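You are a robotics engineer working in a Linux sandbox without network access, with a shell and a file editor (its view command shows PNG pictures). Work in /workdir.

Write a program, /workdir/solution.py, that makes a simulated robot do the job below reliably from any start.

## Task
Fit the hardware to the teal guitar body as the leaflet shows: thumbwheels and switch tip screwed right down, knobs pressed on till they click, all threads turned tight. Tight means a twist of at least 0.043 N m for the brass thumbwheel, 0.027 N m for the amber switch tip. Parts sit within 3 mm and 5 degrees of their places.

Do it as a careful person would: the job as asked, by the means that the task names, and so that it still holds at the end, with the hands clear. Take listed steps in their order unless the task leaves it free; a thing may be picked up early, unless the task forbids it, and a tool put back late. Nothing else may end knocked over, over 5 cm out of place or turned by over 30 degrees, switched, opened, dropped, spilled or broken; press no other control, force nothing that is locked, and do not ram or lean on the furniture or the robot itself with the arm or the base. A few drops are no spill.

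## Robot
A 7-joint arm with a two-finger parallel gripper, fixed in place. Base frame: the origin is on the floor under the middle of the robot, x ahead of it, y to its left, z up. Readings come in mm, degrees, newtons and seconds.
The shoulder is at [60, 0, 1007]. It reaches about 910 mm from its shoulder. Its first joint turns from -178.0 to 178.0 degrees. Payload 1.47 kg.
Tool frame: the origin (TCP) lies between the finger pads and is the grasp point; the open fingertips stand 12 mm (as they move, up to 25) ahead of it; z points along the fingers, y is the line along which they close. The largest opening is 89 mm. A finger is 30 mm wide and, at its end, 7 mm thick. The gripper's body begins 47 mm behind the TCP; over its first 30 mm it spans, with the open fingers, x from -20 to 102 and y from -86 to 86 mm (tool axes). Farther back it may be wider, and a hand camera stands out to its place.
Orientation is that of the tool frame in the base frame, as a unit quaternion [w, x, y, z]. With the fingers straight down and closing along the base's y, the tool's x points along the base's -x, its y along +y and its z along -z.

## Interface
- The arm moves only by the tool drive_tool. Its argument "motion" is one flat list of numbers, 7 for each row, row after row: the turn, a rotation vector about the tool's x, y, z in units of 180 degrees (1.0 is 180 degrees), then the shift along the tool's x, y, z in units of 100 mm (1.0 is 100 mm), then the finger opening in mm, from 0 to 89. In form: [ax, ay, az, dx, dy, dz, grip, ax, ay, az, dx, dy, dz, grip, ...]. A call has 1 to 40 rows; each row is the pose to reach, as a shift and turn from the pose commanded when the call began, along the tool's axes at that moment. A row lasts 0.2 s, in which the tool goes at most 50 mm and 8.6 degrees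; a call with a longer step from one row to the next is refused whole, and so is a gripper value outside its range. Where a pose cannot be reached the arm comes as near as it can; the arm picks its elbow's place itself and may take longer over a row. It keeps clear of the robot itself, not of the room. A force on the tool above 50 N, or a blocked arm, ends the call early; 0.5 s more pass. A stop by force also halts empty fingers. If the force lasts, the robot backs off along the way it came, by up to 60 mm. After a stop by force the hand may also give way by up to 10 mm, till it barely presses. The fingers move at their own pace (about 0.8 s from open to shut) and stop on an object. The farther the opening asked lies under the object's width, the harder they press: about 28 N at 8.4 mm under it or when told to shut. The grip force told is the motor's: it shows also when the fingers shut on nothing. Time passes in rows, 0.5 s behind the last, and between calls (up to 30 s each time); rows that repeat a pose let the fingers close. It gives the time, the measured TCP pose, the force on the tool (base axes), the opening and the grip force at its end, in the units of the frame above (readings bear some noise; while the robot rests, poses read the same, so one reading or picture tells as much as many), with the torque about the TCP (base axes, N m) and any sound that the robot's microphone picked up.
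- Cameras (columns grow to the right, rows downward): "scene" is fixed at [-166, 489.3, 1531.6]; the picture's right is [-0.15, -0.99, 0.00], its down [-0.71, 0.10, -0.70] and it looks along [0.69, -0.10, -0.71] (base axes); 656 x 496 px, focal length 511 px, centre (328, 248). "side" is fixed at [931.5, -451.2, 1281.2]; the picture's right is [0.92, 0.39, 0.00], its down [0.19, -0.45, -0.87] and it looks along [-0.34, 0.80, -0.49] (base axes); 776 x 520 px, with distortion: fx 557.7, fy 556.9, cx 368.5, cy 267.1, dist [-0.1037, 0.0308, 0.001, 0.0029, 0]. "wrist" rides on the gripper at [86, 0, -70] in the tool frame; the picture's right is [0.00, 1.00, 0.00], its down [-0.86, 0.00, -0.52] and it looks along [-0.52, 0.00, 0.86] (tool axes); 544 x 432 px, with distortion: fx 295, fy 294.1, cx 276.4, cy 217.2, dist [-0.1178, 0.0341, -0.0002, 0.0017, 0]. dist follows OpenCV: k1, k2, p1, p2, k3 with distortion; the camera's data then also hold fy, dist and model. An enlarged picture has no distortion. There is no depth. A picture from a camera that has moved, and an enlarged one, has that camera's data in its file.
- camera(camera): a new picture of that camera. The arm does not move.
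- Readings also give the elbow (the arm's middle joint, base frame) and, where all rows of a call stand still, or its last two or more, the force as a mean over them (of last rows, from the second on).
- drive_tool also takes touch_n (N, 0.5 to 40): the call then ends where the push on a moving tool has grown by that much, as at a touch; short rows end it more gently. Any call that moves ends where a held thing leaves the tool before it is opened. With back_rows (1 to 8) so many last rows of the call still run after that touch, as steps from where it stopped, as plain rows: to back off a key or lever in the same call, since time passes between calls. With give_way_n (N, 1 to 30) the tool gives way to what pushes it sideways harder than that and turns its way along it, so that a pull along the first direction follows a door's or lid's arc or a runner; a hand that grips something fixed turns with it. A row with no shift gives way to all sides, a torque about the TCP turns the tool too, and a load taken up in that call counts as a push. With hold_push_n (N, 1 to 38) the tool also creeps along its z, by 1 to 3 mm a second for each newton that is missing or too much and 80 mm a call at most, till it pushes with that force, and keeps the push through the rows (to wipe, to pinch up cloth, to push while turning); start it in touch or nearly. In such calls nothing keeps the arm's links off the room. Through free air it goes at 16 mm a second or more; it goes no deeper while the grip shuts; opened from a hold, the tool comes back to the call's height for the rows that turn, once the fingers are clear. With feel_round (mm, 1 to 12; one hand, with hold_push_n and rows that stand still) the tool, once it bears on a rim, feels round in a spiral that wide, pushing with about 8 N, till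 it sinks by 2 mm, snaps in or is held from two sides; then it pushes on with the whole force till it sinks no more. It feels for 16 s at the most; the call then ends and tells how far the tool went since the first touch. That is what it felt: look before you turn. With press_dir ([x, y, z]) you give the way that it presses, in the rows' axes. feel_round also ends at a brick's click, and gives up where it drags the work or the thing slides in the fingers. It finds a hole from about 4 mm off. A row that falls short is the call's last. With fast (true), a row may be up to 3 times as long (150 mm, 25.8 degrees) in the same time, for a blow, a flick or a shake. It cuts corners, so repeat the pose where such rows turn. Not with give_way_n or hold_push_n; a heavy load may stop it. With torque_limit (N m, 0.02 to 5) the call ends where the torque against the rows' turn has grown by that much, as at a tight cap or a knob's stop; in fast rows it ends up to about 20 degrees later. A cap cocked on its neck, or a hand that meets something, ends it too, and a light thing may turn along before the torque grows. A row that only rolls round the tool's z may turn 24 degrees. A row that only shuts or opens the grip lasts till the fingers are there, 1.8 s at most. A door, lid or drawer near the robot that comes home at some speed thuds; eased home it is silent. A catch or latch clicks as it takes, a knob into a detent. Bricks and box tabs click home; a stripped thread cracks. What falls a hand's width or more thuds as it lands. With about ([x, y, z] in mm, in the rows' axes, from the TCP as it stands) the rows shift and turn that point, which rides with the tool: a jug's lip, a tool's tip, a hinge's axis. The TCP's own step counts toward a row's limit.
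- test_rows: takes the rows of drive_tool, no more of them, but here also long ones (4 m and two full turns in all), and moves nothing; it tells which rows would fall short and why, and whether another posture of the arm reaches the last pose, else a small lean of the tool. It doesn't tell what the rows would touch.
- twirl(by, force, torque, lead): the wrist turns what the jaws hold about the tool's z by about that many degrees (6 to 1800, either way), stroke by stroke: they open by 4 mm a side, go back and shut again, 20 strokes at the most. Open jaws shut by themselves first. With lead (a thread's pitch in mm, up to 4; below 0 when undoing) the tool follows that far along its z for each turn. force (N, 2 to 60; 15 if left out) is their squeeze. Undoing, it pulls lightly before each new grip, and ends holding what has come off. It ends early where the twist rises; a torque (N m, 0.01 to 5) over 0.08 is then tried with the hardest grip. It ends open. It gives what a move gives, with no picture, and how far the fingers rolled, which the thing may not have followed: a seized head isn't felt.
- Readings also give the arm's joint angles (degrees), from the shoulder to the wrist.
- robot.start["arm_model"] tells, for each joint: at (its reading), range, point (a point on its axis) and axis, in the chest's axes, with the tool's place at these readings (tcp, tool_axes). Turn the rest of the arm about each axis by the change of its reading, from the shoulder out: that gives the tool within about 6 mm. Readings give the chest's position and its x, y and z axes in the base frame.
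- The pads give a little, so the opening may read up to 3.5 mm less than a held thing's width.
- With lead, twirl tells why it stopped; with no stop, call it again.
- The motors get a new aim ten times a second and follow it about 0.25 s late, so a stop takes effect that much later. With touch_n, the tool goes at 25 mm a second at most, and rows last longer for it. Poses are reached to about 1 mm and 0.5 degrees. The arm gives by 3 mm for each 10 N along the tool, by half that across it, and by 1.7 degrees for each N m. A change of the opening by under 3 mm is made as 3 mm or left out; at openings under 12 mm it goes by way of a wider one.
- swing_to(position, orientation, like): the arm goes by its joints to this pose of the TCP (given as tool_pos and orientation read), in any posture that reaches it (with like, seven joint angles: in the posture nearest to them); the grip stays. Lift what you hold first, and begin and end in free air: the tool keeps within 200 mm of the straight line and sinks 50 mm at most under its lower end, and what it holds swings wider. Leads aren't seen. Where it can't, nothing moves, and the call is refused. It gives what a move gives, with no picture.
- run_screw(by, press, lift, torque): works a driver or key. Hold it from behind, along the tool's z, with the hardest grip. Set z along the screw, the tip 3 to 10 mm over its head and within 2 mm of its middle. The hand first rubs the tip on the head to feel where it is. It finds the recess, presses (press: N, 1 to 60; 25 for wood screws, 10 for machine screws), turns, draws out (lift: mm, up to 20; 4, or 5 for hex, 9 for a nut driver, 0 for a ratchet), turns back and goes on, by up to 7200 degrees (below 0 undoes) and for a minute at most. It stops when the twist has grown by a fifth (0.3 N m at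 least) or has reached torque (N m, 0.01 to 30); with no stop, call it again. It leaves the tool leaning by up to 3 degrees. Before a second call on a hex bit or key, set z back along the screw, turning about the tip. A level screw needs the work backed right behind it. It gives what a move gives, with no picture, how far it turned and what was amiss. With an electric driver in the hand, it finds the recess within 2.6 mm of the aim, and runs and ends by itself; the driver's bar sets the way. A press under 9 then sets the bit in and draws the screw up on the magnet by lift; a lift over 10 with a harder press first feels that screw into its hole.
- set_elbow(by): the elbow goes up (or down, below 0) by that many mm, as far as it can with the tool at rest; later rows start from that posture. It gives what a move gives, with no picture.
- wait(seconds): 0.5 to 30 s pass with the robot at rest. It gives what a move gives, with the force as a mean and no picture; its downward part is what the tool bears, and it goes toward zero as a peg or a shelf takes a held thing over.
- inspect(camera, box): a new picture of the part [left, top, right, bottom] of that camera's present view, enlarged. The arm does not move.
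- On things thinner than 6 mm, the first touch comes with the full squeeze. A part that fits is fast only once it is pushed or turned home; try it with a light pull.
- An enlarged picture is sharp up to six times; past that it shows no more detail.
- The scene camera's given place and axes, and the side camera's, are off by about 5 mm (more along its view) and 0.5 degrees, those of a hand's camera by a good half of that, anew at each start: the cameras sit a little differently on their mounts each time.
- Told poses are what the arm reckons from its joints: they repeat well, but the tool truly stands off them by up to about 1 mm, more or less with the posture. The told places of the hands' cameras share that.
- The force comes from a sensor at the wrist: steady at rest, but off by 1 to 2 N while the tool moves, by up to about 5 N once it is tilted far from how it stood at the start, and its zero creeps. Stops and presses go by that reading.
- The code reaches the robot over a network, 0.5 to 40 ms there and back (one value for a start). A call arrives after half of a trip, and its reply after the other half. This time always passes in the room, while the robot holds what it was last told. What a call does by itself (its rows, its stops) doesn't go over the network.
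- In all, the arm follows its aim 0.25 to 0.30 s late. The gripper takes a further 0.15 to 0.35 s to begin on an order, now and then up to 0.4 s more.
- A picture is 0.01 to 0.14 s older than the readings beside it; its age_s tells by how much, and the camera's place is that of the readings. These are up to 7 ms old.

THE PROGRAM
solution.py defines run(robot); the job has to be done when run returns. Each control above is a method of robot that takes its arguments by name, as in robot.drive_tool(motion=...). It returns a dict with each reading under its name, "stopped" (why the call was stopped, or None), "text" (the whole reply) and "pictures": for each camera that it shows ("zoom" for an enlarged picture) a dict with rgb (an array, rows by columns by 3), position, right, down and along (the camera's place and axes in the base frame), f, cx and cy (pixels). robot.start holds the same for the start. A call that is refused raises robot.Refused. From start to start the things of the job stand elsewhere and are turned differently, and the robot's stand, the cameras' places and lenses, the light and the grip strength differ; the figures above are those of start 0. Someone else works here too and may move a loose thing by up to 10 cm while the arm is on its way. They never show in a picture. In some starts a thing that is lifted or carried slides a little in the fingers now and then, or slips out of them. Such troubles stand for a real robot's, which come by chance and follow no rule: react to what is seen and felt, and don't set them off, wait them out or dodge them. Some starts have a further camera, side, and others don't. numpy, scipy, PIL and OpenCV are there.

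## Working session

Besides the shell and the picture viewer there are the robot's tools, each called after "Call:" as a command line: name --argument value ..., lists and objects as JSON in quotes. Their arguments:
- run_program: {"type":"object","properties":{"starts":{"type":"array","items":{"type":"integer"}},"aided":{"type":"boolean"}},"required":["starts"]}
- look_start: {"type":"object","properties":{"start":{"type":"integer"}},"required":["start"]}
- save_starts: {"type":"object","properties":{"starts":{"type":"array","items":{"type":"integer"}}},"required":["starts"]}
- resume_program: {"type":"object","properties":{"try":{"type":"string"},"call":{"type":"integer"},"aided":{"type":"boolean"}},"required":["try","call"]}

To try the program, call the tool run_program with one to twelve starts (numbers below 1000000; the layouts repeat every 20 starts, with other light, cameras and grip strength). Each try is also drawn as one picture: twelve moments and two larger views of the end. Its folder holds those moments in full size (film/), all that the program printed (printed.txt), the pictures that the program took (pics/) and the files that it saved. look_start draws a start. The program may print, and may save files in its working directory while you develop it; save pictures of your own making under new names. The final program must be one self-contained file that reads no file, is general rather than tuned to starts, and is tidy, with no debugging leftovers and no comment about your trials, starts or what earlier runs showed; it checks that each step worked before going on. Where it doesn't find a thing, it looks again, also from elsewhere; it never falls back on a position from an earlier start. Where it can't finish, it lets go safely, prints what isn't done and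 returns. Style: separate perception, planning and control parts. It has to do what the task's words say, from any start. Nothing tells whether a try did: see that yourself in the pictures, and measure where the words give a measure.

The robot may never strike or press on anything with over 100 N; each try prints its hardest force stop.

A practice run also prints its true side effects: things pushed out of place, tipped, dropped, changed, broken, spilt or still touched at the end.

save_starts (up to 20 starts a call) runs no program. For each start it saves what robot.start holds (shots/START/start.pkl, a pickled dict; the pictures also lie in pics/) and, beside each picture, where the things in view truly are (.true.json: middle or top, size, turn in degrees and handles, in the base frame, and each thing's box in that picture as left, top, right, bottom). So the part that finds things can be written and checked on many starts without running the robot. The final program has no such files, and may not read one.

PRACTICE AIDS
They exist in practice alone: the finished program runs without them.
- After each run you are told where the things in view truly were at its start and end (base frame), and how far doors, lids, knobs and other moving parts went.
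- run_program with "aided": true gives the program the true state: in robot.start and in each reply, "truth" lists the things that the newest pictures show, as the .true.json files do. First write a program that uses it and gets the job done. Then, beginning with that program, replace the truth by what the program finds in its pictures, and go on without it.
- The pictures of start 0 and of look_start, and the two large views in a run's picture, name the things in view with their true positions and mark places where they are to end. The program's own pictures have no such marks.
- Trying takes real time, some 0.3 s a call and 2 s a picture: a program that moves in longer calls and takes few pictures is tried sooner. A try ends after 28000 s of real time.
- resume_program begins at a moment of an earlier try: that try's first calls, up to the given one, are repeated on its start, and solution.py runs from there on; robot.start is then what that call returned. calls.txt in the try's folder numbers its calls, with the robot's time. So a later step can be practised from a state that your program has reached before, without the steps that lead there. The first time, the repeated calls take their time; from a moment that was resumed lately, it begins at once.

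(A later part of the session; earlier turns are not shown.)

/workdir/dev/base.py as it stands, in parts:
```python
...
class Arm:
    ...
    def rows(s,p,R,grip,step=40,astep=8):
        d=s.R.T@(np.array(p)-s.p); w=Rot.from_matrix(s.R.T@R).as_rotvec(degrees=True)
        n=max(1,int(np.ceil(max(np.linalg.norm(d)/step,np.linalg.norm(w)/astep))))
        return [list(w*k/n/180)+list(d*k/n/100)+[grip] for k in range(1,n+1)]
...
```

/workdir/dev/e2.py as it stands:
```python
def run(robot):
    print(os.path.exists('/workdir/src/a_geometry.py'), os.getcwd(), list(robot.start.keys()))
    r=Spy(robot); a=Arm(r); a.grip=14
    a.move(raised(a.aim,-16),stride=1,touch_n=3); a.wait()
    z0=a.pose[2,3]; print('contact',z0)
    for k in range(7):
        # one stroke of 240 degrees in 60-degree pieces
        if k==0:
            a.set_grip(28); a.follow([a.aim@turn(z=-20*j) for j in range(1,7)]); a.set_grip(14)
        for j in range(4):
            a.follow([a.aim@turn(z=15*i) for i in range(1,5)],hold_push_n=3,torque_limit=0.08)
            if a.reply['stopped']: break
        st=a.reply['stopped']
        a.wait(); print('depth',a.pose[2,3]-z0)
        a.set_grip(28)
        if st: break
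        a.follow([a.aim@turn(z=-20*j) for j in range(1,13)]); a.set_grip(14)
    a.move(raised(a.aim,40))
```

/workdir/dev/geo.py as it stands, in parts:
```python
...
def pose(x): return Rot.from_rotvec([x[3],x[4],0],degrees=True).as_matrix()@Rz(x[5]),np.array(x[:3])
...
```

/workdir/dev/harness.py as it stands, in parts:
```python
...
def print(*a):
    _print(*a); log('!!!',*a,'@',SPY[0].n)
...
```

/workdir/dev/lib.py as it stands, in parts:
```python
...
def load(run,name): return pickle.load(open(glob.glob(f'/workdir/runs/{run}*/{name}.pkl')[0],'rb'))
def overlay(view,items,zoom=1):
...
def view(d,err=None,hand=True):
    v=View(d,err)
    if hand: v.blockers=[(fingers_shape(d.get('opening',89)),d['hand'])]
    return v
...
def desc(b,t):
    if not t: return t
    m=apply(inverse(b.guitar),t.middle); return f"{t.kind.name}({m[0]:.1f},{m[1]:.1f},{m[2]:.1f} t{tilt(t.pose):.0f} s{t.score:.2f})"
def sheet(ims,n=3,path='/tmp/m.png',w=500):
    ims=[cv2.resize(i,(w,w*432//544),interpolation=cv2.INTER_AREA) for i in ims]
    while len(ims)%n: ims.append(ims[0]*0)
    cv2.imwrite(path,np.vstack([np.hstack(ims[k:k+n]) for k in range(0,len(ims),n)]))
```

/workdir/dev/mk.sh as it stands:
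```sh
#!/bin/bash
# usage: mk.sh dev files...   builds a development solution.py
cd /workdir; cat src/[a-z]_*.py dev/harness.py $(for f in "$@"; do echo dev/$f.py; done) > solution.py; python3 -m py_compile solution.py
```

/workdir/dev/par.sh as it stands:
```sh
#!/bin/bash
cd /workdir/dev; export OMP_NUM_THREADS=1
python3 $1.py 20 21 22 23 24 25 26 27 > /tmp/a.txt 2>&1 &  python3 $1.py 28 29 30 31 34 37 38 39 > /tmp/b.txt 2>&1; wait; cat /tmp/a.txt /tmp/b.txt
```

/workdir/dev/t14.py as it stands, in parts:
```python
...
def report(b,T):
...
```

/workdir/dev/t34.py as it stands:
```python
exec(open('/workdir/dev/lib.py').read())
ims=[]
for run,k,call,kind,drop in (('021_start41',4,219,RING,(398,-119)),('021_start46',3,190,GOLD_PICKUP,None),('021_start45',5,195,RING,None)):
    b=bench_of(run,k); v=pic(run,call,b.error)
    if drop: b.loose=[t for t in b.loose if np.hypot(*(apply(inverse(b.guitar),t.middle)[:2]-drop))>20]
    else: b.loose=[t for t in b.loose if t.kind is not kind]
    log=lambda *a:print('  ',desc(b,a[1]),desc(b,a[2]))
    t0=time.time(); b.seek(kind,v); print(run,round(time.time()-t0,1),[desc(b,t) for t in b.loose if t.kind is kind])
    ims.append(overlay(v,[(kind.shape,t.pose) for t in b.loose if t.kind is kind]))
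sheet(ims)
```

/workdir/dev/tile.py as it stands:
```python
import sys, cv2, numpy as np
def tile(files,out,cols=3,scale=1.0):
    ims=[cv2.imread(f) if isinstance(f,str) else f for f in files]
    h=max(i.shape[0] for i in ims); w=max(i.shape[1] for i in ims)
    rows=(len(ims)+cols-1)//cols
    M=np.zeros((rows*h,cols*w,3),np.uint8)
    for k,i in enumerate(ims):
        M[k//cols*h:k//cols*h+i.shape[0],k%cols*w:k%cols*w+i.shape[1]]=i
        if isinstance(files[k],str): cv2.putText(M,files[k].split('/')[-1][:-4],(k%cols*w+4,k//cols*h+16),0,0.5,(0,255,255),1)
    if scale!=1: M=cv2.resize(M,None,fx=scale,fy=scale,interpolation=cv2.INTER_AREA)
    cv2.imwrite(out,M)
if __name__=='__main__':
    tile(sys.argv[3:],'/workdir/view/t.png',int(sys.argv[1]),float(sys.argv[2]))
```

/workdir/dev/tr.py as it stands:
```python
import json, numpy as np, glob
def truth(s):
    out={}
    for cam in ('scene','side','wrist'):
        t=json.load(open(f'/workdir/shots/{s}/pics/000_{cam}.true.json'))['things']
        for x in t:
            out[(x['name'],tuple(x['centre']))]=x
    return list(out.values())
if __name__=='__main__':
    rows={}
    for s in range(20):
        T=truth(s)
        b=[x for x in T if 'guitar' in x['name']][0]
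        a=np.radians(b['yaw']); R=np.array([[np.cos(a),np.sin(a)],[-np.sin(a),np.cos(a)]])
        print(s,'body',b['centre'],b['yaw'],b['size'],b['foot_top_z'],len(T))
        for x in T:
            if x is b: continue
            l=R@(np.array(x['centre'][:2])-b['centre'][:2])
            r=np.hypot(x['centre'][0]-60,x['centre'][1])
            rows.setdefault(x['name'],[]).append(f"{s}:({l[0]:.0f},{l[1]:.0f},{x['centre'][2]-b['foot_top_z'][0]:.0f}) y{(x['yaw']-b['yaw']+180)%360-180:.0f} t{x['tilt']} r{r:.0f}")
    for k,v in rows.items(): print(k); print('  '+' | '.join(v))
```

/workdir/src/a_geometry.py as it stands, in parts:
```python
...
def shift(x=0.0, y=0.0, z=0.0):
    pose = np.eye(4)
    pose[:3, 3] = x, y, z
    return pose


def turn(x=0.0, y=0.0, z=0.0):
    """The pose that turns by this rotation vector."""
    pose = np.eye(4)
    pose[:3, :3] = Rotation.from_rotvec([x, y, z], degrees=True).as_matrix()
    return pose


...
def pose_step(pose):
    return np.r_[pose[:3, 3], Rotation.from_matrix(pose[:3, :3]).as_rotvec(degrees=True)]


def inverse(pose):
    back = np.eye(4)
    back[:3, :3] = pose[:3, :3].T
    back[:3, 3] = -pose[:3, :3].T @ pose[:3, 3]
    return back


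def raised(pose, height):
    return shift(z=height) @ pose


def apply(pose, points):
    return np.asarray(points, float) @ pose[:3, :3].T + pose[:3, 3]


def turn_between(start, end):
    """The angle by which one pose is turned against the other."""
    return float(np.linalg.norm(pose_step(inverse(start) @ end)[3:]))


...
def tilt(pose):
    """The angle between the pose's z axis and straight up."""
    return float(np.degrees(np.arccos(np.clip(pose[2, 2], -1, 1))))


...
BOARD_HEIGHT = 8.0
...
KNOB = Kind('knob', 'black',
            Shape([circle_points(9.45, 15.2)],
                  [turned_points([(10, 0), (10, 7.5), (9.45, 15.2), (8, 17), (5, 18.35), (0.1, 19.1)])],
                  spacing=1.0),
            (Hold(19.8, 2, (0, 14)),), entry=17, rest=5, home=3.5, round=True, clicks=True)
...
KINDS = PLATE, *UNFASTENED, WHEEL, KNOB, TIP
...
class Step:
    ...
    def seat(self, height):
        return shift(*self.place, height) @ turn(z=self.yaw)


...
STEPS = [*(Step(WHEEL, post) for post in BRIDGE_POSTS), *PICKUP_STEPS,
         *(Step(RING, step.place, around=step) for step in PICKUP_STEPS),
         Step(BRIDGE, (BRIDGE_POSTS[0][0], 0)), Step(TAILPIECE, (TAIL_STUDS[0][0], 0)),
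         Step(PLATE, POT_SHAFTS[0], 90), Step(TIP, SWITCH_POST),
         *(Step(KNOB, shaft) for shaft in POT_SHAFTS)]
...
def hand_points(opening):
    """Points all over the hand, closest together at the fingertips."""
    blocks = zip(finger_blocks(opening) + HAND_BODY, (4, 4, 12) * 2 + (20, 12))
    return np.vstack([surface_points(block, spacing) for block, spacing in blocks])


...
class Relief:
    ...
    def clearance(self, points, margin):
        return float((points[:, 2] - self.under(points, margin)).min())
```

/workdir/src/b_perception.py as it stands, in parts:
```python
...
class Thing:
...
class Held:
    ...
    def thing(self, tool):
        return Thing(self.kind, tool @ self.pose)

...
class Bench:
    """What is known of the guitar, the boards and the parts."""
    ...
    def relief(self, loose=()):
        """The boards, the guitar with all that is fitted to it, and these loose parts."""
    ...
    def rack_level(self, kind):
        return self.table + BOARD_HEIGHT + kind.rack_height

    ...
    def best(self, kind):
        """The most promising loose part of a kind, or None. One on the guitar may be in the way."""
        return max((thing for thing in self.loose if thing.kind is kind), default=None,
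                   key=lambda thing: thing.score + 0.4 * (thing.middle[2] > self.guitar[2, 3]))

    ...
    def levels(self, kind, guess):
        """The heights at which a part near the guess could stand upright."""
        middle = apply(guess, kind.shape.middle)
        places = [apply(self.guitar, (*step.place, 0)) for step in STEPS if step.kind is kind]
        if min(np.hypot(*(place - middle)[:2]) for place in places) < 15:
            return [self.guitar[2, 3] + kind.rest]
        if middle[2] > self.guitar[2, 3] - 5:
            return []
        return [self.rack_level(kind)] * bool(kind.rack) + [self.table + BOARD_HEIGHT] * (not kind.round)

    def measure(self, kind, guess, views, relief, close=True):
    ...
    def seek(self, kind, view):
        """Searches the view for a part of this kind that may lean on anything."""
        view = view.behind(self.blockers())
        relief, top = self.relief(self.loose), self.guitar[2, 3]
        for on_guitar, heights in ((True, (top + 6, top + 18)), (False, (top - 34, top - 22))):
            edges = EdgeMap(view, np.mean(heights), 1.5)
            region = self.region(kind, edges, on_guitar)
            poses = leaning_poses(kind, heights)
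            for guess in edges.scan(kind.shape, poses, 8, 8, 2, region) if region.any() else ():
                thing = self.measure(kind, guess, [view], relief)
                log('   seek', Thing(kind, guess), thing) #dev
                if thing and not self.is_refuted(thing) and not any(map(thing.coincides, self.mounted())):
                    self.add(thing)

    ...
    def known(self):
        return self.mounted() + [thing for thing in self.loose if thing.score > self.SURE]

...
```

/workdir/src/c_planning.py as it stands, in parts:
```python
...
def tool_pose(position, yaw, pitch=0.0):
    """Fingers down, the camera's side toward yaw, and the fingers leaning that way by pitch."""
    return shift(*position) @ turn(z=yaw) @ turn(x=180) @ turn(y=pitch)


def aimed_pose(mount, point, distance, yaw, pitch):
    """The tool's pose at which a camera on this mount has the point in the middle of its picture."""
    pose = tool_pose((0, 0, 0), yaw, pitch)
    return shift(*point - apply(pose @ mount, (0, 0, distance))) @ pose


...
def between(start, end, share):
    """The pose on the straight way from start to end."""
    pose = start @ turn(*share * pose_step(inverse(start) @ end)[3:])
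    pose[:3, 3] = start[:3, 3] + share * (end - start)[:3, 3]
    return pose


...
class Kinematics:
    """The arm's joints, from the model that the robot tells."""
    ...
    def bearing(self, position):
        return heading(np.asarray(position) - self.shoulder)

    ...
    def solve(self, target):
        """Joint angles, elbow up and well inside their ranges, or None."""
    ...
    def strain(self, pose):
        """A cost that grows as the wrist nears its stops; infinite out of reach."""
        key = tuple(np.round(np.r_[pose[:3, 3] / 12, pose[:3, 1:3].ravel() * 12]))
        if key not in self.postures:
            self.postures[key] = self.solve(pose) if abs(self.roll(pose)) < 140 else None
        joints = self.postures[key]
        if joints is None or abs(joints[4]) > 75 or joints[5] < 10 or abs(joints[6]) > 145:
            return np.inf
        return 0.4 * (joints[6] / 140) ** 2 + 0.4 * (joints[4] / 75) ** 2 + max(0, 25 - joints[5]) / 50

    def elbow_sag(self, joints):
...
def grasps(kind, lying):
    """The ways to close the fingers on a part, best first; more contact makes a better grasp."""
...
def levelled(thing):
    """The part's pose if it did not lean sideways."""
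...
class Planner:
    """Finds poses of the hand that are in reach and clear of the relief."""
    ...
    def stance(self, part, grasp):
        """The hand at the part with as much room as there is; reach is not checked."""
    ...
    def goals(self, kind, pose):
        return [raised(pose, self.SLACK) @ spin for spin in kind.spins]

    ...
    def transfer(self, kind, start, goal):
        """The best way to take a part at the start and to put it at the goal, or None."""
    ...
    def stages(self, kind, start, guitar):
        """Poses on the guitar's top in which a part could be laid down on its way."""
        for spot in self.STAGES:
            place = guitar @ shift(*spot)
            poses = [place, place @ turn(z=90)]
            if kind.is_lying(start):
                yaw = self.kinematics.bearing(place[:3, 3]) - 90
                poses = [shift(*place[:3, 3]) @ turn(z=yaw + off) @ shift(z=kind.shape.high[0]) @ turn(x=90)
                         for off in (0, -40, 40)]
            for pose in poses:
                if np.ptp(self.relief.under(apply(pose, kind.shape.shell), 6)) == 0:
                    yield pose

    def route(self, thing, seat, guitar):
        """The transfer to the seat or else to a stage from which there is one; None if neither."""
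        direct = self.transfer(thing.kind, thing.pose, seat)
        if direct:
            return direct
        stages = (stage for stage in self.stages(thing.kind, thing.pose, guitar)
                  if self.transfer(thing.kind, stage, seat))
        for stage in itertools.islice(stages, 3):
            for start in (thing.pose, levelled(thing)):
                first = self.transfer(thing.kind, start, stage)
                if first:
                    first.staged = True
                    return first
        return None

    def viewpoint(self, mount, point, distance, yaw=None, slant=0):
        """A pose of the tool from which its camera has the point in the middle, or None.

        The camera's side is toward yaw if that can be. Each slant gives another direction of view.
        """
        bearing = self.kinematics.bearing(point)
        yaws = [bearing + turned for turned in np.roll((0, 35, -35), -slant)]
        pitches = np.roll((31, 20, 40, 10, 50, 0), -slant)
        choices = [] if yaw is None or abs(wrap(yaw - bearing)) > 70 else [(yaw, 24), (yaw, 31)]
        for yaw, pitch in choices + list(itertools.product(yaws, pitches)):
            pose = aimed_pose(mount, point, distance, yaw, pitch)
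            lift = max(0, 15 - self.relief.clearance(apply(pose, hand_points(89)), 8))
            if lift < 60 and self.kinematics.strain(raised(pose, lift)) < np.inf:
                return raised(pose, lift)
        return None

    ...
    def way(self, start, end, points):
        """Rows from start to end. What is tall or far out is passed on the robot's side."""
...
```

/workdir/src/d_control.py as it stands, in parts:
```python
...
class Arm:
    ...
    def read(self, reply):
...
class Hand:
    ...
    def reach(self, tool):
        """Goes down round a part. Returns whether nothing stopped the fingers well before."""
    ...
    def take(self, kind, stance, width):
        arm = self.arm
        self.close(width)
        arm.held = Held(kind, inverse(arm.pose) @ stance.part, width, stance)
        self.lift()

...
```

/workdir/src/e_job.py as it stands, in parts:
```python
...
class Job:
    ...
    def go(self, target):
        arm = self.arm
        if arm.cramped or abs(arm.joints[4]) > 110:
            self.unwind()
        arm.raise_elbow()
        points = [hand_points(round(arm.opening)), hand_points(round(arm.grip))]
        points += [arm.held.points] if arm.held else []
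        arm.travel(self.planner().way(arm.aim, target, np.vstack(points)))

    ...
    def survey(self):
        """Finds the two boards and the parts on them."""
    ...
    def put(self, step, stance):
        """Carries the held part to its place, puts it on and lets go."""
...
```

View /tmp/m.png

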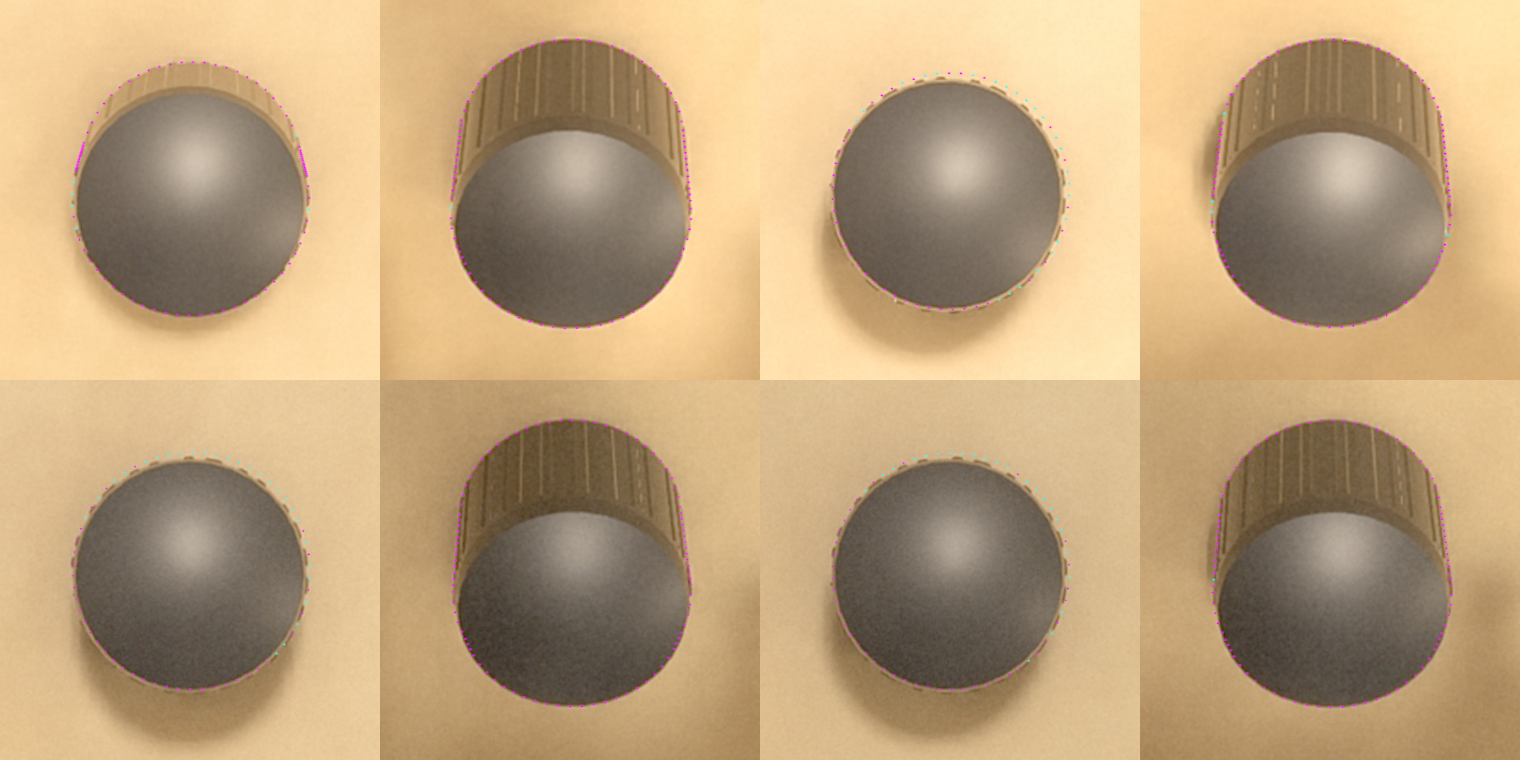

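```bash
cd /workdir && cat > dev/ed.py <<'E'
def sub(path, old, new, count=1):
    s=open(path).read()
    assert s.count(old)>=1, (path, old[:60])
    assert count!=1 or s.count(old)==1, ('multiple', path, old[:60])
    open(path,'w').write(s.replace(old,new))
def cut(path, start, end, new):
    s=open(path).read(); i=s.index(start); j=s.index(end,i) if end else len(s)
    open(path,'w').write(s[:i]+new+s[j:])
A,B,C,D,E=[f'/workdir/src/{n}.py' for n in ('a_geometry','b_perception','c_planning','d_control','e_job')]
E
python3 - <<'E'
exec(open('/workdir/dev/ed.py').read())
sub(B,'''        return [self.rack_level(kind)] * bool(kind.rack) + [self.table + BOARD_HEIGHT] * (not kind.round)
''','''        racked = [self.rack_level(kind)] if kind.rack else []
        return racked if kind.round else racked + [self.table + BOARD_HEIGHT]
''')
sub(B,'''        relief, top = self.relief(self.loose), self.guitar[2, 3]
''','''        relief, top = self.relief(self.known()), self.guitar[2, 3]
''')
E
python3 dev/t34.py
```

```text
   pickup ring(7.9,-14.5,6.0 t22 s1.00) pickup ring(7.6,-13.7,10.5 t19 s0.65)
   pickup ring(6.6,-6.7,6.0 t17 s1.00) None
   pickup ring(6.1,-22.3,6.0 t17 s1.00) pickup ring(5.0,-13.2,16.0 t16 s0.90)
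   pickup ring(7.4,-30.1,6.0 t17 s1.00) pickup ring(5.6,-13.1,16.6 t18 s0.61)
   pickup ring(5.4,1.2,6.0 t22 s1.00) pickup ring(5.0,-13.2,16.1 t17 s0.90)
   pickup ring(0.2,-12.7,6.0 t22 s1.00) None
   pickup ring(13.1,-0.7,6.0 t22 s1.00) pickup ring(4.9,-12.5,16.6 t16 s0.80)
   pickup ring(5.6,-37.8,6.0 t17 s1.00) None
   pickup ring(-39.9,-160.2,-34.0 t17 s1.00) None
021_start41 5.9 ['pickup ring(306.8,-101.2,-30.2 t0 s0.79)', 'pickup ring(5.0,-13.2,16.0 t16 s0.90)']
   gold pickup(87.1,-9.8,6.0 t17 s1.00) gold pickup(85.8,-5.8,6.2 t12 s0.87)
   gold pickup(7.6,-5.3,6.0 t0 s1.00) None
   gold pickup(87.2,1.1,6.0 t17 s1.00) gold pickup(85.8,-5.8,6.0 t12 s0.88)
   gold pickup(85.4,-16.9,18.0 t17 s1.00) None
   gold pickup(7.8,5.6,6.0 t0 s1.00) None
   gold pickup(87.4,9.8,6.0 t17 s1.00) gold pickup(85.6,3.9,8.4 t11 s0.69)
   gold pickup(93.7,-3.4,6.0 t22 s1.00) None
   gold pickup(8.5,-15.1,6.0 t0 s1.00) None
021_start46 6.2 ['gold pickup(85.8,-5.8,6.0 t12 s0.88)']
   pickup ring(277.5,-104.8,-34.0 t0 s1.00) pickup ring(277.0,-105.5,-30.3 t0 s0.76)
   pickup ring(279.7,-113.5,-34.0 t17 s1.00) pickup ring(277.1,-105.5,-30.3 t3 s0.75)
   pickup ring(274.3,-97.1,-34.0 t17 s1.00) None
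   pickup ring(282.6,-120.3,-22.0 t17 s1.00) None
   pickup ring(278.7,-90.6,-34.0 t0 s1.00) None
   pickup ring(284.1,-100.5,-34.0 t22 s1.00) None
   pickup ring(286.2,-109.2,-34.0 t17 s1.00) None
   pickup ring(271.1,-87.3,-34.0 t17 s1.00) None
021_start45 5.3 ['pickup ring(277.0,-105.5,-30.3 t0 s0.76)']
```

View /tmp/m.png

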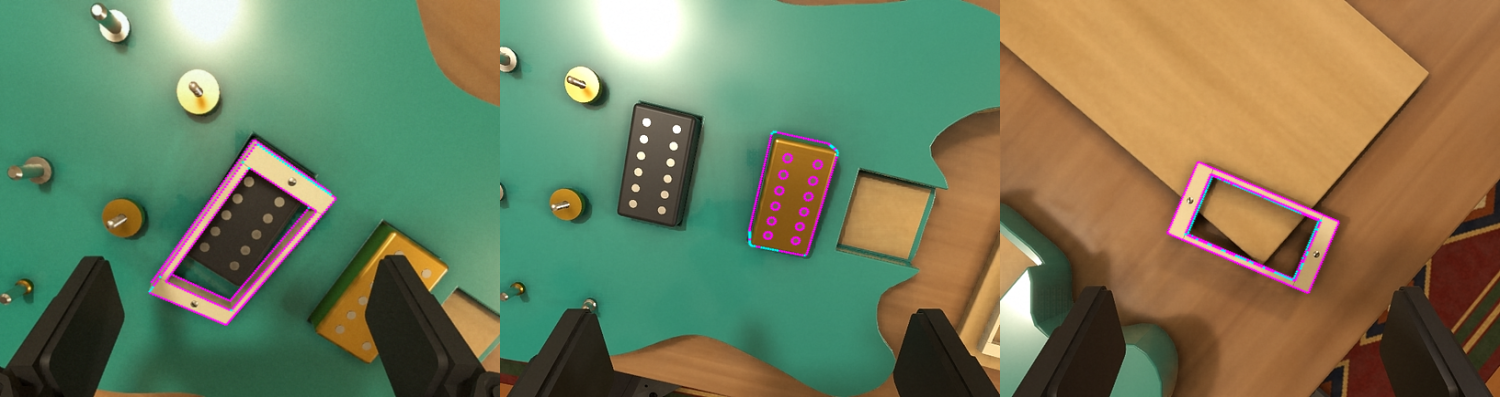

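```bash
cd /workdir && cat dev/t22.py; ls /tmp/bench*.pkl 2>/dev/null | wc -l; time dev/par.sh t21 | cut -c1-260
```

```text
from lib import *
kin=Kinematics(pickle.load(open('/workdir/shots/0/start.pkl','rb')))
for s in map(int,sys.argv[1:]):
    G,boards,L=pickle.load(open(f'/tmp/bench{s}.pkl','rb')); b=Bench(G); b.boards=boards; b.loose=[Thing(KINDS[k],p,sc) for k,p,sc in L]; out=[]
    for st in STEPS:
        t=b.best(st.kind)
        if t is None: out.append('none'); continue
        b.loose.remove(t); t0=time.time(); r=Planner(kin,b.relief(b.loose)).route(t,G@st.seat(st.kind.rest),G); b.fitted[st]=st.seat(st.kind.home)
        n=st.kind.name.split()[-1][:4]
        if r is None: out.append(n+' NOPLAN'); continue
        if r.cost>1.9 or r.staged or time.time()-t0>2 or s==24:
            lo=apply(r.grasp.tool,box_corners((-15,15),(0,),(fingertip_reach(r.grasp.width),)))[:,2].min()
            out.append(f"{n}{' STAGED'*r.staged} w{r.grasp.width:.0f} f{lo:.1f} c{r.cost:.1f} o{r.take.opening}/{r.put.opening} p{180-tilt(r.take.tool):.0f}/{180-tilt(r.put.tool):.0f} r{kin.roll(r.take.tool):.0f}/{kin.roll(r.put.tool):.0f} {time.time()-t0:.0f}s")
    print(s,' | '.join(out),flush=True)
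16
20 18s []
21 14s ['FALSE switch tip 0.59 [ 307. -346.  746.]', 'FALSE switch tip 0.61 [ 298. -348.  746.]']
22 22s []
23 23s []
24 19s []
25 18s []
26 17s []
27 23s []
28 17s []
29 17s []
30 21s []
31 20s []
34 20s []
37 21s []
38 20s []
39 22s []
real	2m37.704s
user	5m5.412s
sys	0m1.994s
```

```bash
cd /workdir && time dev/par.sh t22 | cut -c1-330; cat > dev/t35.py <<'E'
from lib import *
kin=Kinematics(pickle.load(open('/workdir/shots/0/start.pkl','rb')))
for s in map(int,sys.argv[1:]):
    G,boards,L=pickle.load(open(f'/tmp/bench{s}.pkl','rb')); b=Bench(G); b.boards=boards; b.loose=[Thing(KINDS[k],p,sc) for k,p,sc in L]; out=[]
    mount=shift(86,0,-70); mount[:3,:3]=np.array([[0,1,0],[-0.857,0,-0.515],[-0.515,0,0.857]]).T
    for st in STEPS[::2]:
        t=b.best(st.kind); b.loose.remove(t); P=Planner(kin,b.relief(b.loose)); r=P.route(t,G@st.seat(st.kind.rest),G)
        if r is None: continue
        t0=time.time(); pts=np.vstack([hand_points(round(r.grasp.width)),apply(inverse(r.grasp.tool),st.kind.shape.shell)])
        a,e=raised(r.take.tool,16),raised(r.put.tool,G[2,3]+32-r.put.part[2,3]); rows=P.way(a,e,pts)
        st_=[np.linalg.norm((q-p)[:3,3]) for p,q in zip([a]+rows,rows)]; an=[turn_between(p,q) for p,q in zip([a]+rows,rows)]
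        cl=min(P.relief.clearance(apply(between(p,q,f),pts),3) for p,q in zip(rows,rows[1:]) for f in (0,.5))
        vp=P.viewpoint(mount,t.middle,220)
        out.append(f"{len(rows)}r up{max(p[2,3] for p in rows)-max(a[2,3],e[2,3]):.0f} s{max(st_):.0f} a{max(an):.0f} c{cl:.0f} x{sum(kin.strain(p)==np.inf for p in rows)}{' NOVIEW'*(vp is None)}")
        b.fitted[st]=st.seat(st.kind.home)
    print(s,' | '.join(out),flush=True)
E
dev/par.sh t35
```

```text
20 pick w70 f12.0 c2.7 o82/82 p42/42 r-25/-103 2s | ring STAGED w10 f0.0 c3.7 o22/22 p15/15 r-1/-83 2s | plat w32 f-1.0 c2.7 o44/44 p0/0 r-66/-86 0s
21 plat w32 f-1.0 c2.5 o44/44 p0/0 r-35/-75 0s | tip NOPLAN
22 pick w70 f12.0 c2.0 o82/82 p5/15 r47/88 1s | plat w32 f-1.0 c2.5 o44/44 p0/0 r-45/-68 0s | tip STAGED w12 f-8.5 c0.5 o24/24 p0/0 r-20/40 2s
23 plat w32 f-1.0 c2.7 o44/44 p0/0 r-50/-87 0s
24 thum w20 f-3.0 c0.8 o32/32 p0/0 r5/5 0s | thum w20 f-3.0 c0.8 o32/32 p0/0 r-5/3 0s | pick w38 f15.0 c0.8 o50/50 p0/0 r-44/-19 0s | pick w38 f15.0 c0.8 o50/50 p0/0 r-18/-30 0s | ring w47 f0.0 c1.3 o59/59 p7/0 r72/-19 0s | ring w47 f1.5 c1.5 o59/59 p0/0 r-53/-30 0s | brid w14 f1.5 c1.1 o26/26 p0/0 r-65/-11 0s | tail w18 f4.5 c0
25 plat w32 f-1.0 c2.7 o44/44 p0/0 r-65/84 0s | tip w12 f-8.3 c4.9 o24/24 p42/48 r7/-93 1s
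26 tail STAGED w18 f7.5 c1.3 o30/30 p3/0 r14/1 0s | plat w32 f-1.0 c2.7 o44/44 p0/0 r-73/84 0s | tip STAGED w12 f-8.5 c0.8 o24/24 p1/0 r-116/40 2s
27 plat w32 f-1.0 c2.6 o44/44 p0/0 r-66/-87 0s
28 plat w32 f-1.0 c2.6 o44/44 p0/0 r-57/84 0s | tip STAGED w12 f-8.5 c0.5 o24/24 p0/0 r35/-41 5s
29 plat w32 f-1.0 c2.6 o44/44 p0/0 r-49/-79 0s
30 plat w32 f-1.0 c2.6 o44/44 p0/0 r-49/-79 0s
31 plat w32 f-1.0 c2.6 o44/44 p0/0 r-48/-87 0s
34 plat w32 f-1.0 c2.6 o44/44 p0/0 r-63/86 0s
37 plat w32 f-1.0 c2.6 o44/44 p0/0 r-54/-85 0s | knob NOPLAN
38 plat w32 f-1.0 c2.6 o44/44 p0/0 r-53/-80 0s | knob NOPLAN
39 plat w32 f-1.0 c2.6 o44/44 p0/0 r-49/-76 0s | tip STAGED w12 f-8.5 c0.5 o24/24 p0/0 r40/41 4s
20 12r up5 s38 a4 c10 x0 | 12r up0 s33 a8 c10 x0 | 12r up0 s38 a6 c10 x0 | 14r up2 s28 a8 c9 x0 | 9r up0 s37 a1 c10 x0 | 10r up0 s37 a5 c10 x0
21 9r up5 s38 a5 c10 x0 | 11r up0 s37 a2 c10 x0 | 15r up0 s38 a7 c10 x0 | 13r up2 s36 a8 c9 x0 | 10r up0 s38 a1 c10 x0 | 10r up0 s38 a4 c10 x0
22 12r up5 s38 a3 c10 x0 | 11r up0 s38 a1 c10 x0 | 15r up0 s34 a8 c10 x0 | 13r up2 s31 a8 c9 x0 | 10r up0 s38 a0 c10 x0 | 10r up0 s38 a4 c10 x0
23 13r up5 s37 a4 c10 x0 | 12r up0 s37 a5 c10 x0 | 16r up0 s38 a2 c10 x0 | 14r up2 s32 a8 c9 x0 | 10r up0 s38 a0 c10 x0 | 12r up0 s37 a5 c10 x0
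24 12r up5 s38 a5 c10 x0 | 12r up0 s37 a0 c10 x0 | 21r up0 s29 a8 c11 x0 | 14r up2 s33 a8 c9 x0 | 25r up2 s19 a8 c10 x0 | 11r up0 s37 a7 c10 x0
25 10r up5 s36 a4 c10 x0 | 15r up0 s34 a8 c10 x0 | 11r up0 s38 a2 c10 x0 | 14r up2 s31 a8 c9 x0 | 26r up0 s14 a8 c10 x0 | 11r up0 s37 a3 c10 x0
26 13r up5 s31 a3 c10 x0 | 14r up0 s36 a8 c10 x0 | 12r up0 s37 a0 c10 x0 | 14r up2 s31 a8 c9 x0 | 26r up0 s14 a8 c10 x0 | 10r up0 s36 a2 c10 x0
27 12r up5 s38 a4 c10 x0 | 12r up0 s38 a6 c10 x0 | 12r up0 s38 a0 c10 x0 | 15r up2 s31 a8 c9 x0 | 9r up0 s37 a1 c10 x0 | 11r up0 s38 a4 c10 x0
28 10r up5 s38 a2 c10 x0 | 14r up0 s31 a8 c10 x0 | 12r up0 s37 a0 c10 x0 | 14r up2 s32 a8 c9 x0 | 25r up0 s15 a8 c10 x0 | 10r up0 s38 a4 c10 x0
29 12r up5 s38 a4 c10 x0 | 12r up0 s37 a6 c10 x0 | 15r up0 s38 a8 c10 x0 | 14r up2 s30 a8 c9 x0 | 10r up0 s37 a0 c10 x0 | 10r up0 s38 a2 c10 x0
30 12r up5 s37 a4 c10 x0 | 12r up0 s37 a2 c10 x0 | 13r up0 s32 a1 c10 x0 | 13r up2 s36 a8 c9 x0 | 10r up0 s37 a0 c10 x0 | 10r up0 s37 a2 c10 x0
31 12r up5 s37 a3 c10 x0 | 12r up0 s37 a6 c10 x0 | 16r up0 s36 a7 c10 x0 | 12r up2 s37 a8 c9 x0 | 10r up0 s37 a1 c10 x0 | 11r up0 s37 a3 c10 x0
34 12r up5 s38 a4 c10 x0 | 11r up0 s38 a3 c10 x0 | 16r up0 s38 a7 c10 x0 | 14r up2 s34 a8 c9 x0 | 25r up2 s20 a8 c10 x0 | 10r up0 s38 a4 c10 x0
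37 12r up5 s37 a4 c10 x0 | 12r up0 s37 a1 c10 x0 | 12r up0 s38 a2 c10 x0 | 14r up2 s32 a8 c9 x0 | 10r up0 s37 a0 c10 x0 | 10r up0 s38 a4 c10 x0
38 10r up5 s38 a5 c10 x0 | 12r up0 s38 a0 c10 x0 | 12r up0 s38 a2 c10 x0 | 16r up2 s34 a8 c9 x0 | 10r up0 s37 a0 c10 x0 | 10r up0 s37 a2 c10 x0
39 12r up5 s38 a5 c10 x0 | 12r up0 s37 a0 c10 x0 | 15r up0 s38 a0 c10 x0 | 14r up2 s32 a8 c9 x0 | 10r up0 s37 a0 c10 x0 | 10r up0 s36 a4 c10 x0
real	0m33.447s
user	0m55.767s
sys	0m0.701s
```

```bash
cd /workdir/dev && cat > t36.py <<'E'
from lib import *
for s in (21,37,38):
    G,boards,L=pickle.load(open(f'/tmp/bench{s}.pkl','rb')); b=Bench(G); b.boards=boards; b.loose=[Thing(KINDS[k],p,sc) for k,p,sc in L]
    print(s,[desc(b,t) for t in b.loose if t.kind.round], [np.round(pose_step(inverse(G)@x),0) for x in boards])
E
python3 t36.py
```

```text
21 ['switch tip(344.1,-134.4,-35.9 t90 s0.59)', 'switch tip(345.4,-143.7,-35.8 t90 s0.61)', 'thumbwheel(-351.9,17.7,-24.5 t0 s0.86)', 'thumbwheel(-272.5,8.5,-24.5 t0 s0.88)', 'knob(-317.5,-34.8,-24.4 t0 s0.91)', 'knob(-354.1,-28.5,-24.4 t0 s0.81)', 'switch tip(-244.0,-32.2,-27.8 t90 s0.67)'] [array([ 354.,   -7.,  -42.,   -0.,    0., -179.]), array([-314.,    1.,  -42.,    0.,    0.,  173.])]
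37 ['thumbwheel(-356.9,19.5,-24.5 t0 s0.88)', 'thumbwheel(-276.9,21.0,-24.5 t0 s0.81)', 'knob(-412.1,-24.5,-32.1 t91 s0.63)', 'knob(-315.8,-27.9,-24.4 t0 s0.98)', 'switch tip(-260.9,-26.5,-24.4 t0 s0.81)'] [array([ 352.,   36.,  -42.,   -0.,   -0., -179.]), array([-317.,    8.,  -42.,   -0.,   -0., -179.])]
38 ['thumbwheel(-356.5,-3.7,-24.3 t0 s0.81)', 'thumbwheel(-276.4,-2.9,-24.4 t0 s0.89)', 'knob(-315.8,-51.4,-24.3 t0 s0.83)', 'switch tip(-260.9,-50.5,-24.3 t0 s0.84)', 'knob(-411.6,-58.2,-32.1 t91 s0.56)'] [array([ 344.,   -6.,  -42.,   -0.,   -0., -180.]), array([-316.,  -15.,  -42.,   -0.,   -0., -179.])]
```

```bash
cd /workdir/dev && cat > t36.py <<'E'
from t14 import *
kin=Kinematics(pickle.load(open('/workdir/shots/0/start.pkl','rb')))
ims=[]
for s in (37,38):
    G,boards,L=pickle.load(open(f'/tmp/bench{s}.pkl','rb')); b=Bench(G); b.boards=boards; b.loose=[Thing(KINDS[k],p,sc) for k,p,sc in L]
    print(s,[r for r in report(b,truth(s%20)) if 'knob' in r])
    t=min((t for t in b.loose if t.kind is KNOB),key=lambda t:t.score); print(t.middle,t.pose[:3,2],kin.bearing(t.middle))
    d=survey(s); ims+=[overlay(view(vd,d['error']),[(KNOB.shape,t.pose)]) for vd in d['survey'][2:]]
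    b.loose.remove(t); P=Planner(kin,b.relief(b.loose)); seat=G@STEPS[11].seat(5)
    st=list(P.stages(KNOB,t.pose,G)); print(len(st),[bool(P.transfer(KNOB,x,seat)) for x in st],[bool(P.transfer(KNOB,t.pose,x)) for x in st[:3]])
    print(sum(P.stance(t.pose@sp,g) is not None for g in grasps(KNOB,True)[:200] for sp in KNOB.spins))
sheet(ims,2,w=600)
E
python3 t36.py
```

```text
37 ['knob 0.63 e[ 0.2  0.3 -0.3] t91/87']
[101.22 534.28 749.68] [-0.65  0.76 -0.01] 85.57750026454002
12 [False, False, False, False, False, False, False, False, False, False, False, False] [True, True, True]
100
38 ['knob 0.56 e[-0.4 -0.5 -0.8] t91/87']
[ 84.62 587.5  749.17] [-0.72  0.69 -0.02] 87.59074313932297
12 [False, False, False, False, False, False, False, False, False, False, False, False] [True, True, True]
102
```

View /tmp/m.png

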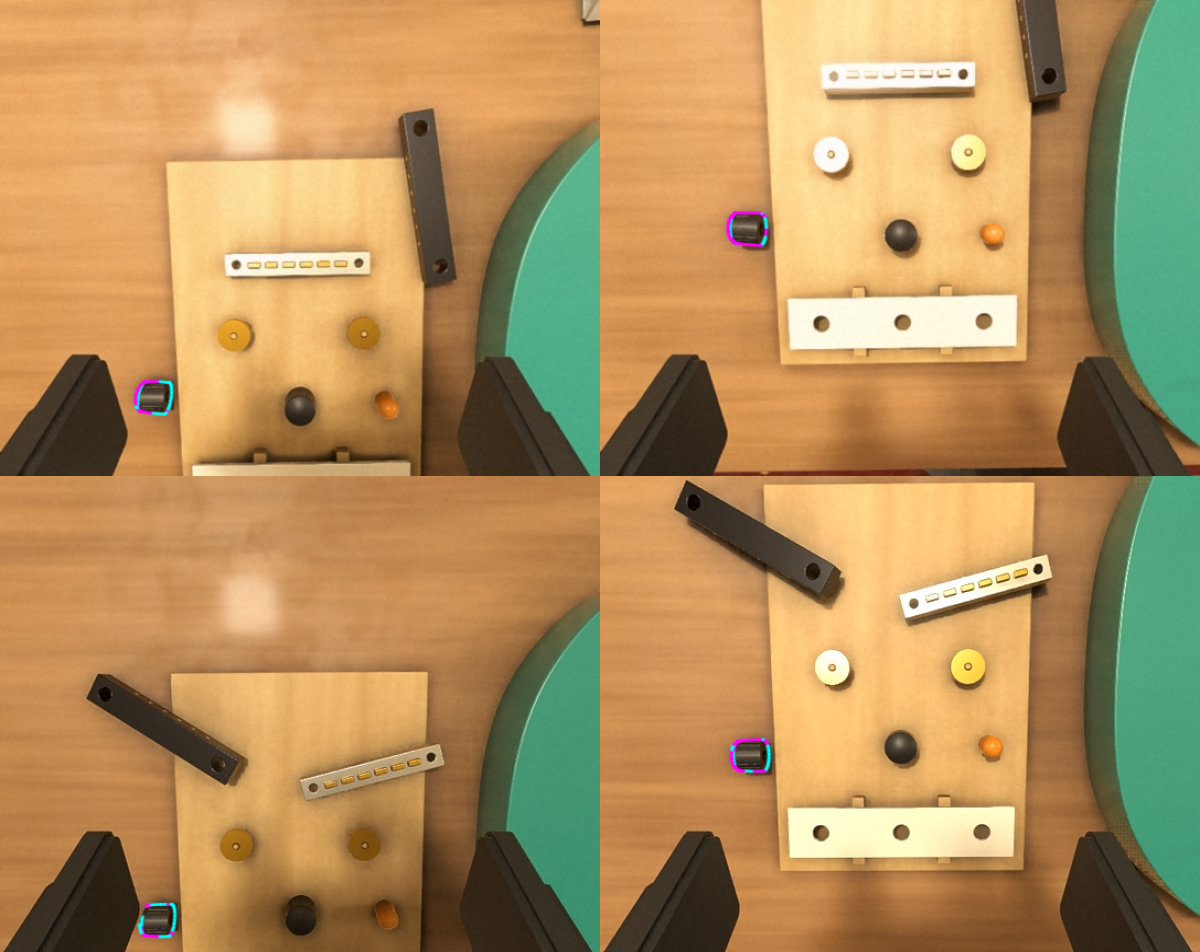

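```bash
cd /workdir/dev && cat > t36.py <<'E'
from t14 import *
kin=Kinematics(pickle.load(open('/workdir/shots/0/start.pkl','rb')))
for s in (37,38):
    G,boards,L=pickle.load(open(f'/tmp/bench{s}.pkl','rb')); b=Bench(G); b.boards=boards
    for st in STEPS[:11]: b.fitted[st]=st.seat(st.kind.home)
    P=Planner(kin,b.relief()); seat=G@STEPS[11].seat(5)
    st=list(P.stages(KNOB,shift(z=750)@turn(x=90),G))
    n=0
    for g in grasps(KNOB,True):
        puts=[x for x in (P.stance(p,g) for p in P.goals(KNOB,seat)) if x]
        takes=[x for x in (P.stance(p@sp,g) for p in st[:3] for sp in KNOB.spins) if x]
        if puts and takes:
            n+=1
            if n<4: print(s,round(g.cost,2),round(180-tilt(g.tool)),len(puts),len(takes),'take q6',[None if (q:=kin.solve(raised(x.tool,60))) is None else round(q[5]) for x in takes],'put',[round(kin.strain(raised(x.tool,60)),1) for x in puts])
    print(n)
E
python3 t36.py | cut -c1-300
```

```text
37 0.89 30 4 3 take q6 [-56, 47, 47] put [np.float64(0.0), np.float64(0.0), np.float64(0.2), inf]
37 0.95 30 24 3 take q6 [-57, 47, 47] put [np.float64(0.0), np.float64(0.0), np.float64(0.0), np.float64(0.0), np.float64(0.0), np.float64(0.1), np.float64(0.1), np.float64(0.1), np.float64(0.2), np.float64(0.2), np.float64(0.3), inf, inf, inf, inf, inf, np.float64(0.3), np.float64(0.2), np.float64(
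37 1.02 30 24 3 take q6 [-57, 47, 47] put [np.float64(0.0), np.float64(0.0), np.float64(0.0), np.float64(0.0), np.float64(0.0), np.float64(0.1), np.float64(0.1), np.float64(0.1), np.float64(0.2), np.float64(0.2), np.float64(0.3), inf, inf, inf, inf, inf, np.float64(0.3), np.float64(0.2), np.float64(
7
38 0.78 30 2 3 take q6 [-48, 41, 41] put [np.float64(0.0), inf]
38 0.89 30 5 3 take q6 [-48, 41, 41] put [np.float64(0.0), np.float64(0.0), np.float64(0.2), np.float64(0.2), inf]
38 0.95 30 24 3 take q6 [-49, 41, 41] put [np.float64(0.0), np.float64(0.0), np.float64(0.0), np.float64(0.0), np.float64(0.0), np.float64(0.1), np.float64(0.1), np.float64(0.1), np.float64(0.2), np.float64(0.2), np.float64(0.3), inf, inf, inf, inf, inf, np.float64(0.3), np.float64(0.3), np.float64(
8
```

```bash
cd /workdir/dev && cat > t36.py <<'E'
from lib import *
kin=Kinematics(pickle.load(open('/workdir/shots/0/start.pkl','rb'))); print(kin.low,kin.high)
for r in (400,550,680):
  for p in (45,60):
    print(r,p,[(o,None if (q:=kin.solve(tool_pose((r,0,850),o,p))) is None else tuple(int(x) for x in q[4:])) for o in (0,25,50,75,100,130)])
E
python3 t36.py | cut -c1-300
```

```text
[-175. -116. -175.   -3. -175.  -95. -175.] [175. 118. 175. 181. 175. 178. 175.]
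400 45 [(0, None), (25, None), (50, (70, 36, -128)), (75, (53, 57, -138)), (100, (39, 71, -147)), (130, (23, 82, -158))]
400 60 [(0, None), (25, None), (50, (82, 54, -149)), (75, (61, 72, -151)), (100, (44, 84, -154)), (130, (26, 96, -160))]
550 45 [(0, (0, -31, 0)), (25, (109, 19, -129)), (50, (77, 39, -126)), (75, (55, 57, -130)), (100, (39, 74, -136)), (130, (24, 93, -148))]
550 60 [(0, (0, -61, 0)), (25, (129, 38, -153)), (50, (91, 53, -143)), (75, (64, 69, -141)), (100, (45, 86, -141)), (130, (28, 109, -147))]
680 45 [(0, (0, -19, 0)), (25, (75, 0, -107)), (50, (61, 33, -110)), (75, (46, 58, -116)), (100, (34, 84, -123)), (130, None)]
680 60 [(0, (0, -45, 0)), (25, (124, 22, -154)), (50, (82, 43, -132)), (75, (57, 66, -126)), (100, (41, 95, -124)), (130, None)]
```

```bash
cd /workdir && python3 - <<'E'
exec(open('/workdir/dev/ed.py').read())
sub(C,'''        if joints is None or abs(joints[4]) > 75 or joints[5] < 10 or abs(joints[6]) > 145:
            return np.inf
        return 0.4 * (joints[6] / 140) ** 2 + 0.4 * (joints[4] / 75) ** 2 + max(0, 25 - joints[5]) / 50
''','''        if joints is None or abs(joints[4]) > 90 or abs(joints[6]) > 152:
            return np.inf
        return 0.4 * (joints[6] / 140) ** 2 + 0.4 * (joints[4] / 75) ** 2 + np.clip((22 - joints[5]) / 12, 0, 3)
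''')
sub(C,'''"""A cost that grows as the wrist nears its stops; infinite out of reach."""''','''"""A cost that grows as the wrist nears its stops or straightens; infinite out of reach."""''')
sub(C,"for off in (0, -40, 40)]","for off in (-62, 62, -40, 40, 0)]")
cut(C,'    def route(self','    def viewpoint(self','''    def route(self, thing, seat, guitar):
        """The transfer to the seat or, if that is awkward, to a stage on the way; None if there is neither."""
        kind = thing.kind
        direct = self.transfer(kind, thing.pose, seat)
        limit = direct.cost - 1 if direct else np.inf
        if limit < 2.5:
            return direct
        onward = ((self.transfer(kind, stage, seat), stage) for stage in self.stages(kind, thing.pose, guitar))
        stages = itertools.islice((pair for pair in onward if pair[0]), 5)
        for second, stage in sorted(stages, key=lambda pair: pair[0].cost):
            for start in (thing.pose, levelled(thing)):
                first = self.transfer(kind, start, stage)
                if first and first.cost + second.cost < limit:
                    first.staged = True
                    return first
        return direct

''')
sub(C,'''        for yaw, pitch in choices + list(itertools.product(yaws, pitches)):
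            pose = aimed_pose(mount, point, distance, yaw, pitch)
            lift = max(0, 15 - self.relief.clearance(apply(pose, hand_points(89)), 8))
            if lift < 60 and self.kinematics.strain(raised(pose, lift)) < np.inf:
                return raised(pose, lift)
''','''        for limit in (1.0, 4.0):
            for yaw, pitch in choices + list(itertools.product(yaws, pitches)):
                pose = aimed_pose(mount, point, distance, yaw, pitch)
                lift = max(0, 15 - self.relief.clearance(apply(pose, hand_points(89)), 8))
                if lift < 60 and self.kinematics.strain(raised(pose, lift)) < limit:
                    return raised(pose, lift)
''')
sub(E,"abs(arm.joints[4]) > 110","abs(arm.joints[4]) > 125")
E
time dev/par.sh t22 | sed 's/plat w32[^|]*|\?//' | cut -c1-250
```

```text
20 pick w70 f12.0 c2.7 o82/82 p42/42 r-25/-103 2s | ring STAGED w10 f0.0 c4.6 o22/15 p15/15 r-1/91 2s | 
21  tip STAGED w12 f-8.5 c0.8 o24/24 p0/0 r-51/-117 4s
22 pick w70 f12.0 c2.0 o82/82 p5/15 r47/88 1s |  tip STAGED w12 f-8.5 c0.6 o24/24 p0/0 r-20/63 4s
23 
24 thum w20 f-3.0 c0.8 o32/32 p0/0 r5/5 0s | thum w20 f-3.0 c0.8 o32/32 p0/0 r-5/3 0s | pick w38 f15.0 c0.8 o50/50 p0/0 r-44/-19 0s | pick w38 f15.0 c0.8 o50/50 p0/0 r-18/-30 0s | ring w47 f0.0 c1.3 o59/59 p7/0 r72/-19 0s | ring w47 f1.5 c1.5 o59/59 
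25  tip STAGED w12 f-8.5 c0.8 o24/24 p0/0 r7/-117 4s
26 tail STAGED w18 f7.5 c1.4 o30/30 p3/0 r14/62 0s |  tip STAGED w12 f-8.5 c0.9 o24/24 p1/0 r64/-117 4s
27 
28  tip STAGED w12 f-8.5 c0.6 o24/24 p0/0 r35/63 4s
29 
30 
31 
34 pick w70 f12.0 c1.9 o82/82 p15/15 r40/68 1s | 
37  knob STAGED w20 f-1.0 c1.1 o32/32 p1/0 r-45/-117 6s
38  knob STAGED w20 f-2.5 c1.1 o32/32 p1/0 r-48/-117 6s
39  tip STAGED w12 f-8.5 c0.6 o24/24 p0/0 r40/63 4s
real	0m31.461s
user	1m0.819s
sys	0m0.955s
```

```bash
cd /workdir && dev/mk.sh
```

```text
(no output)
```

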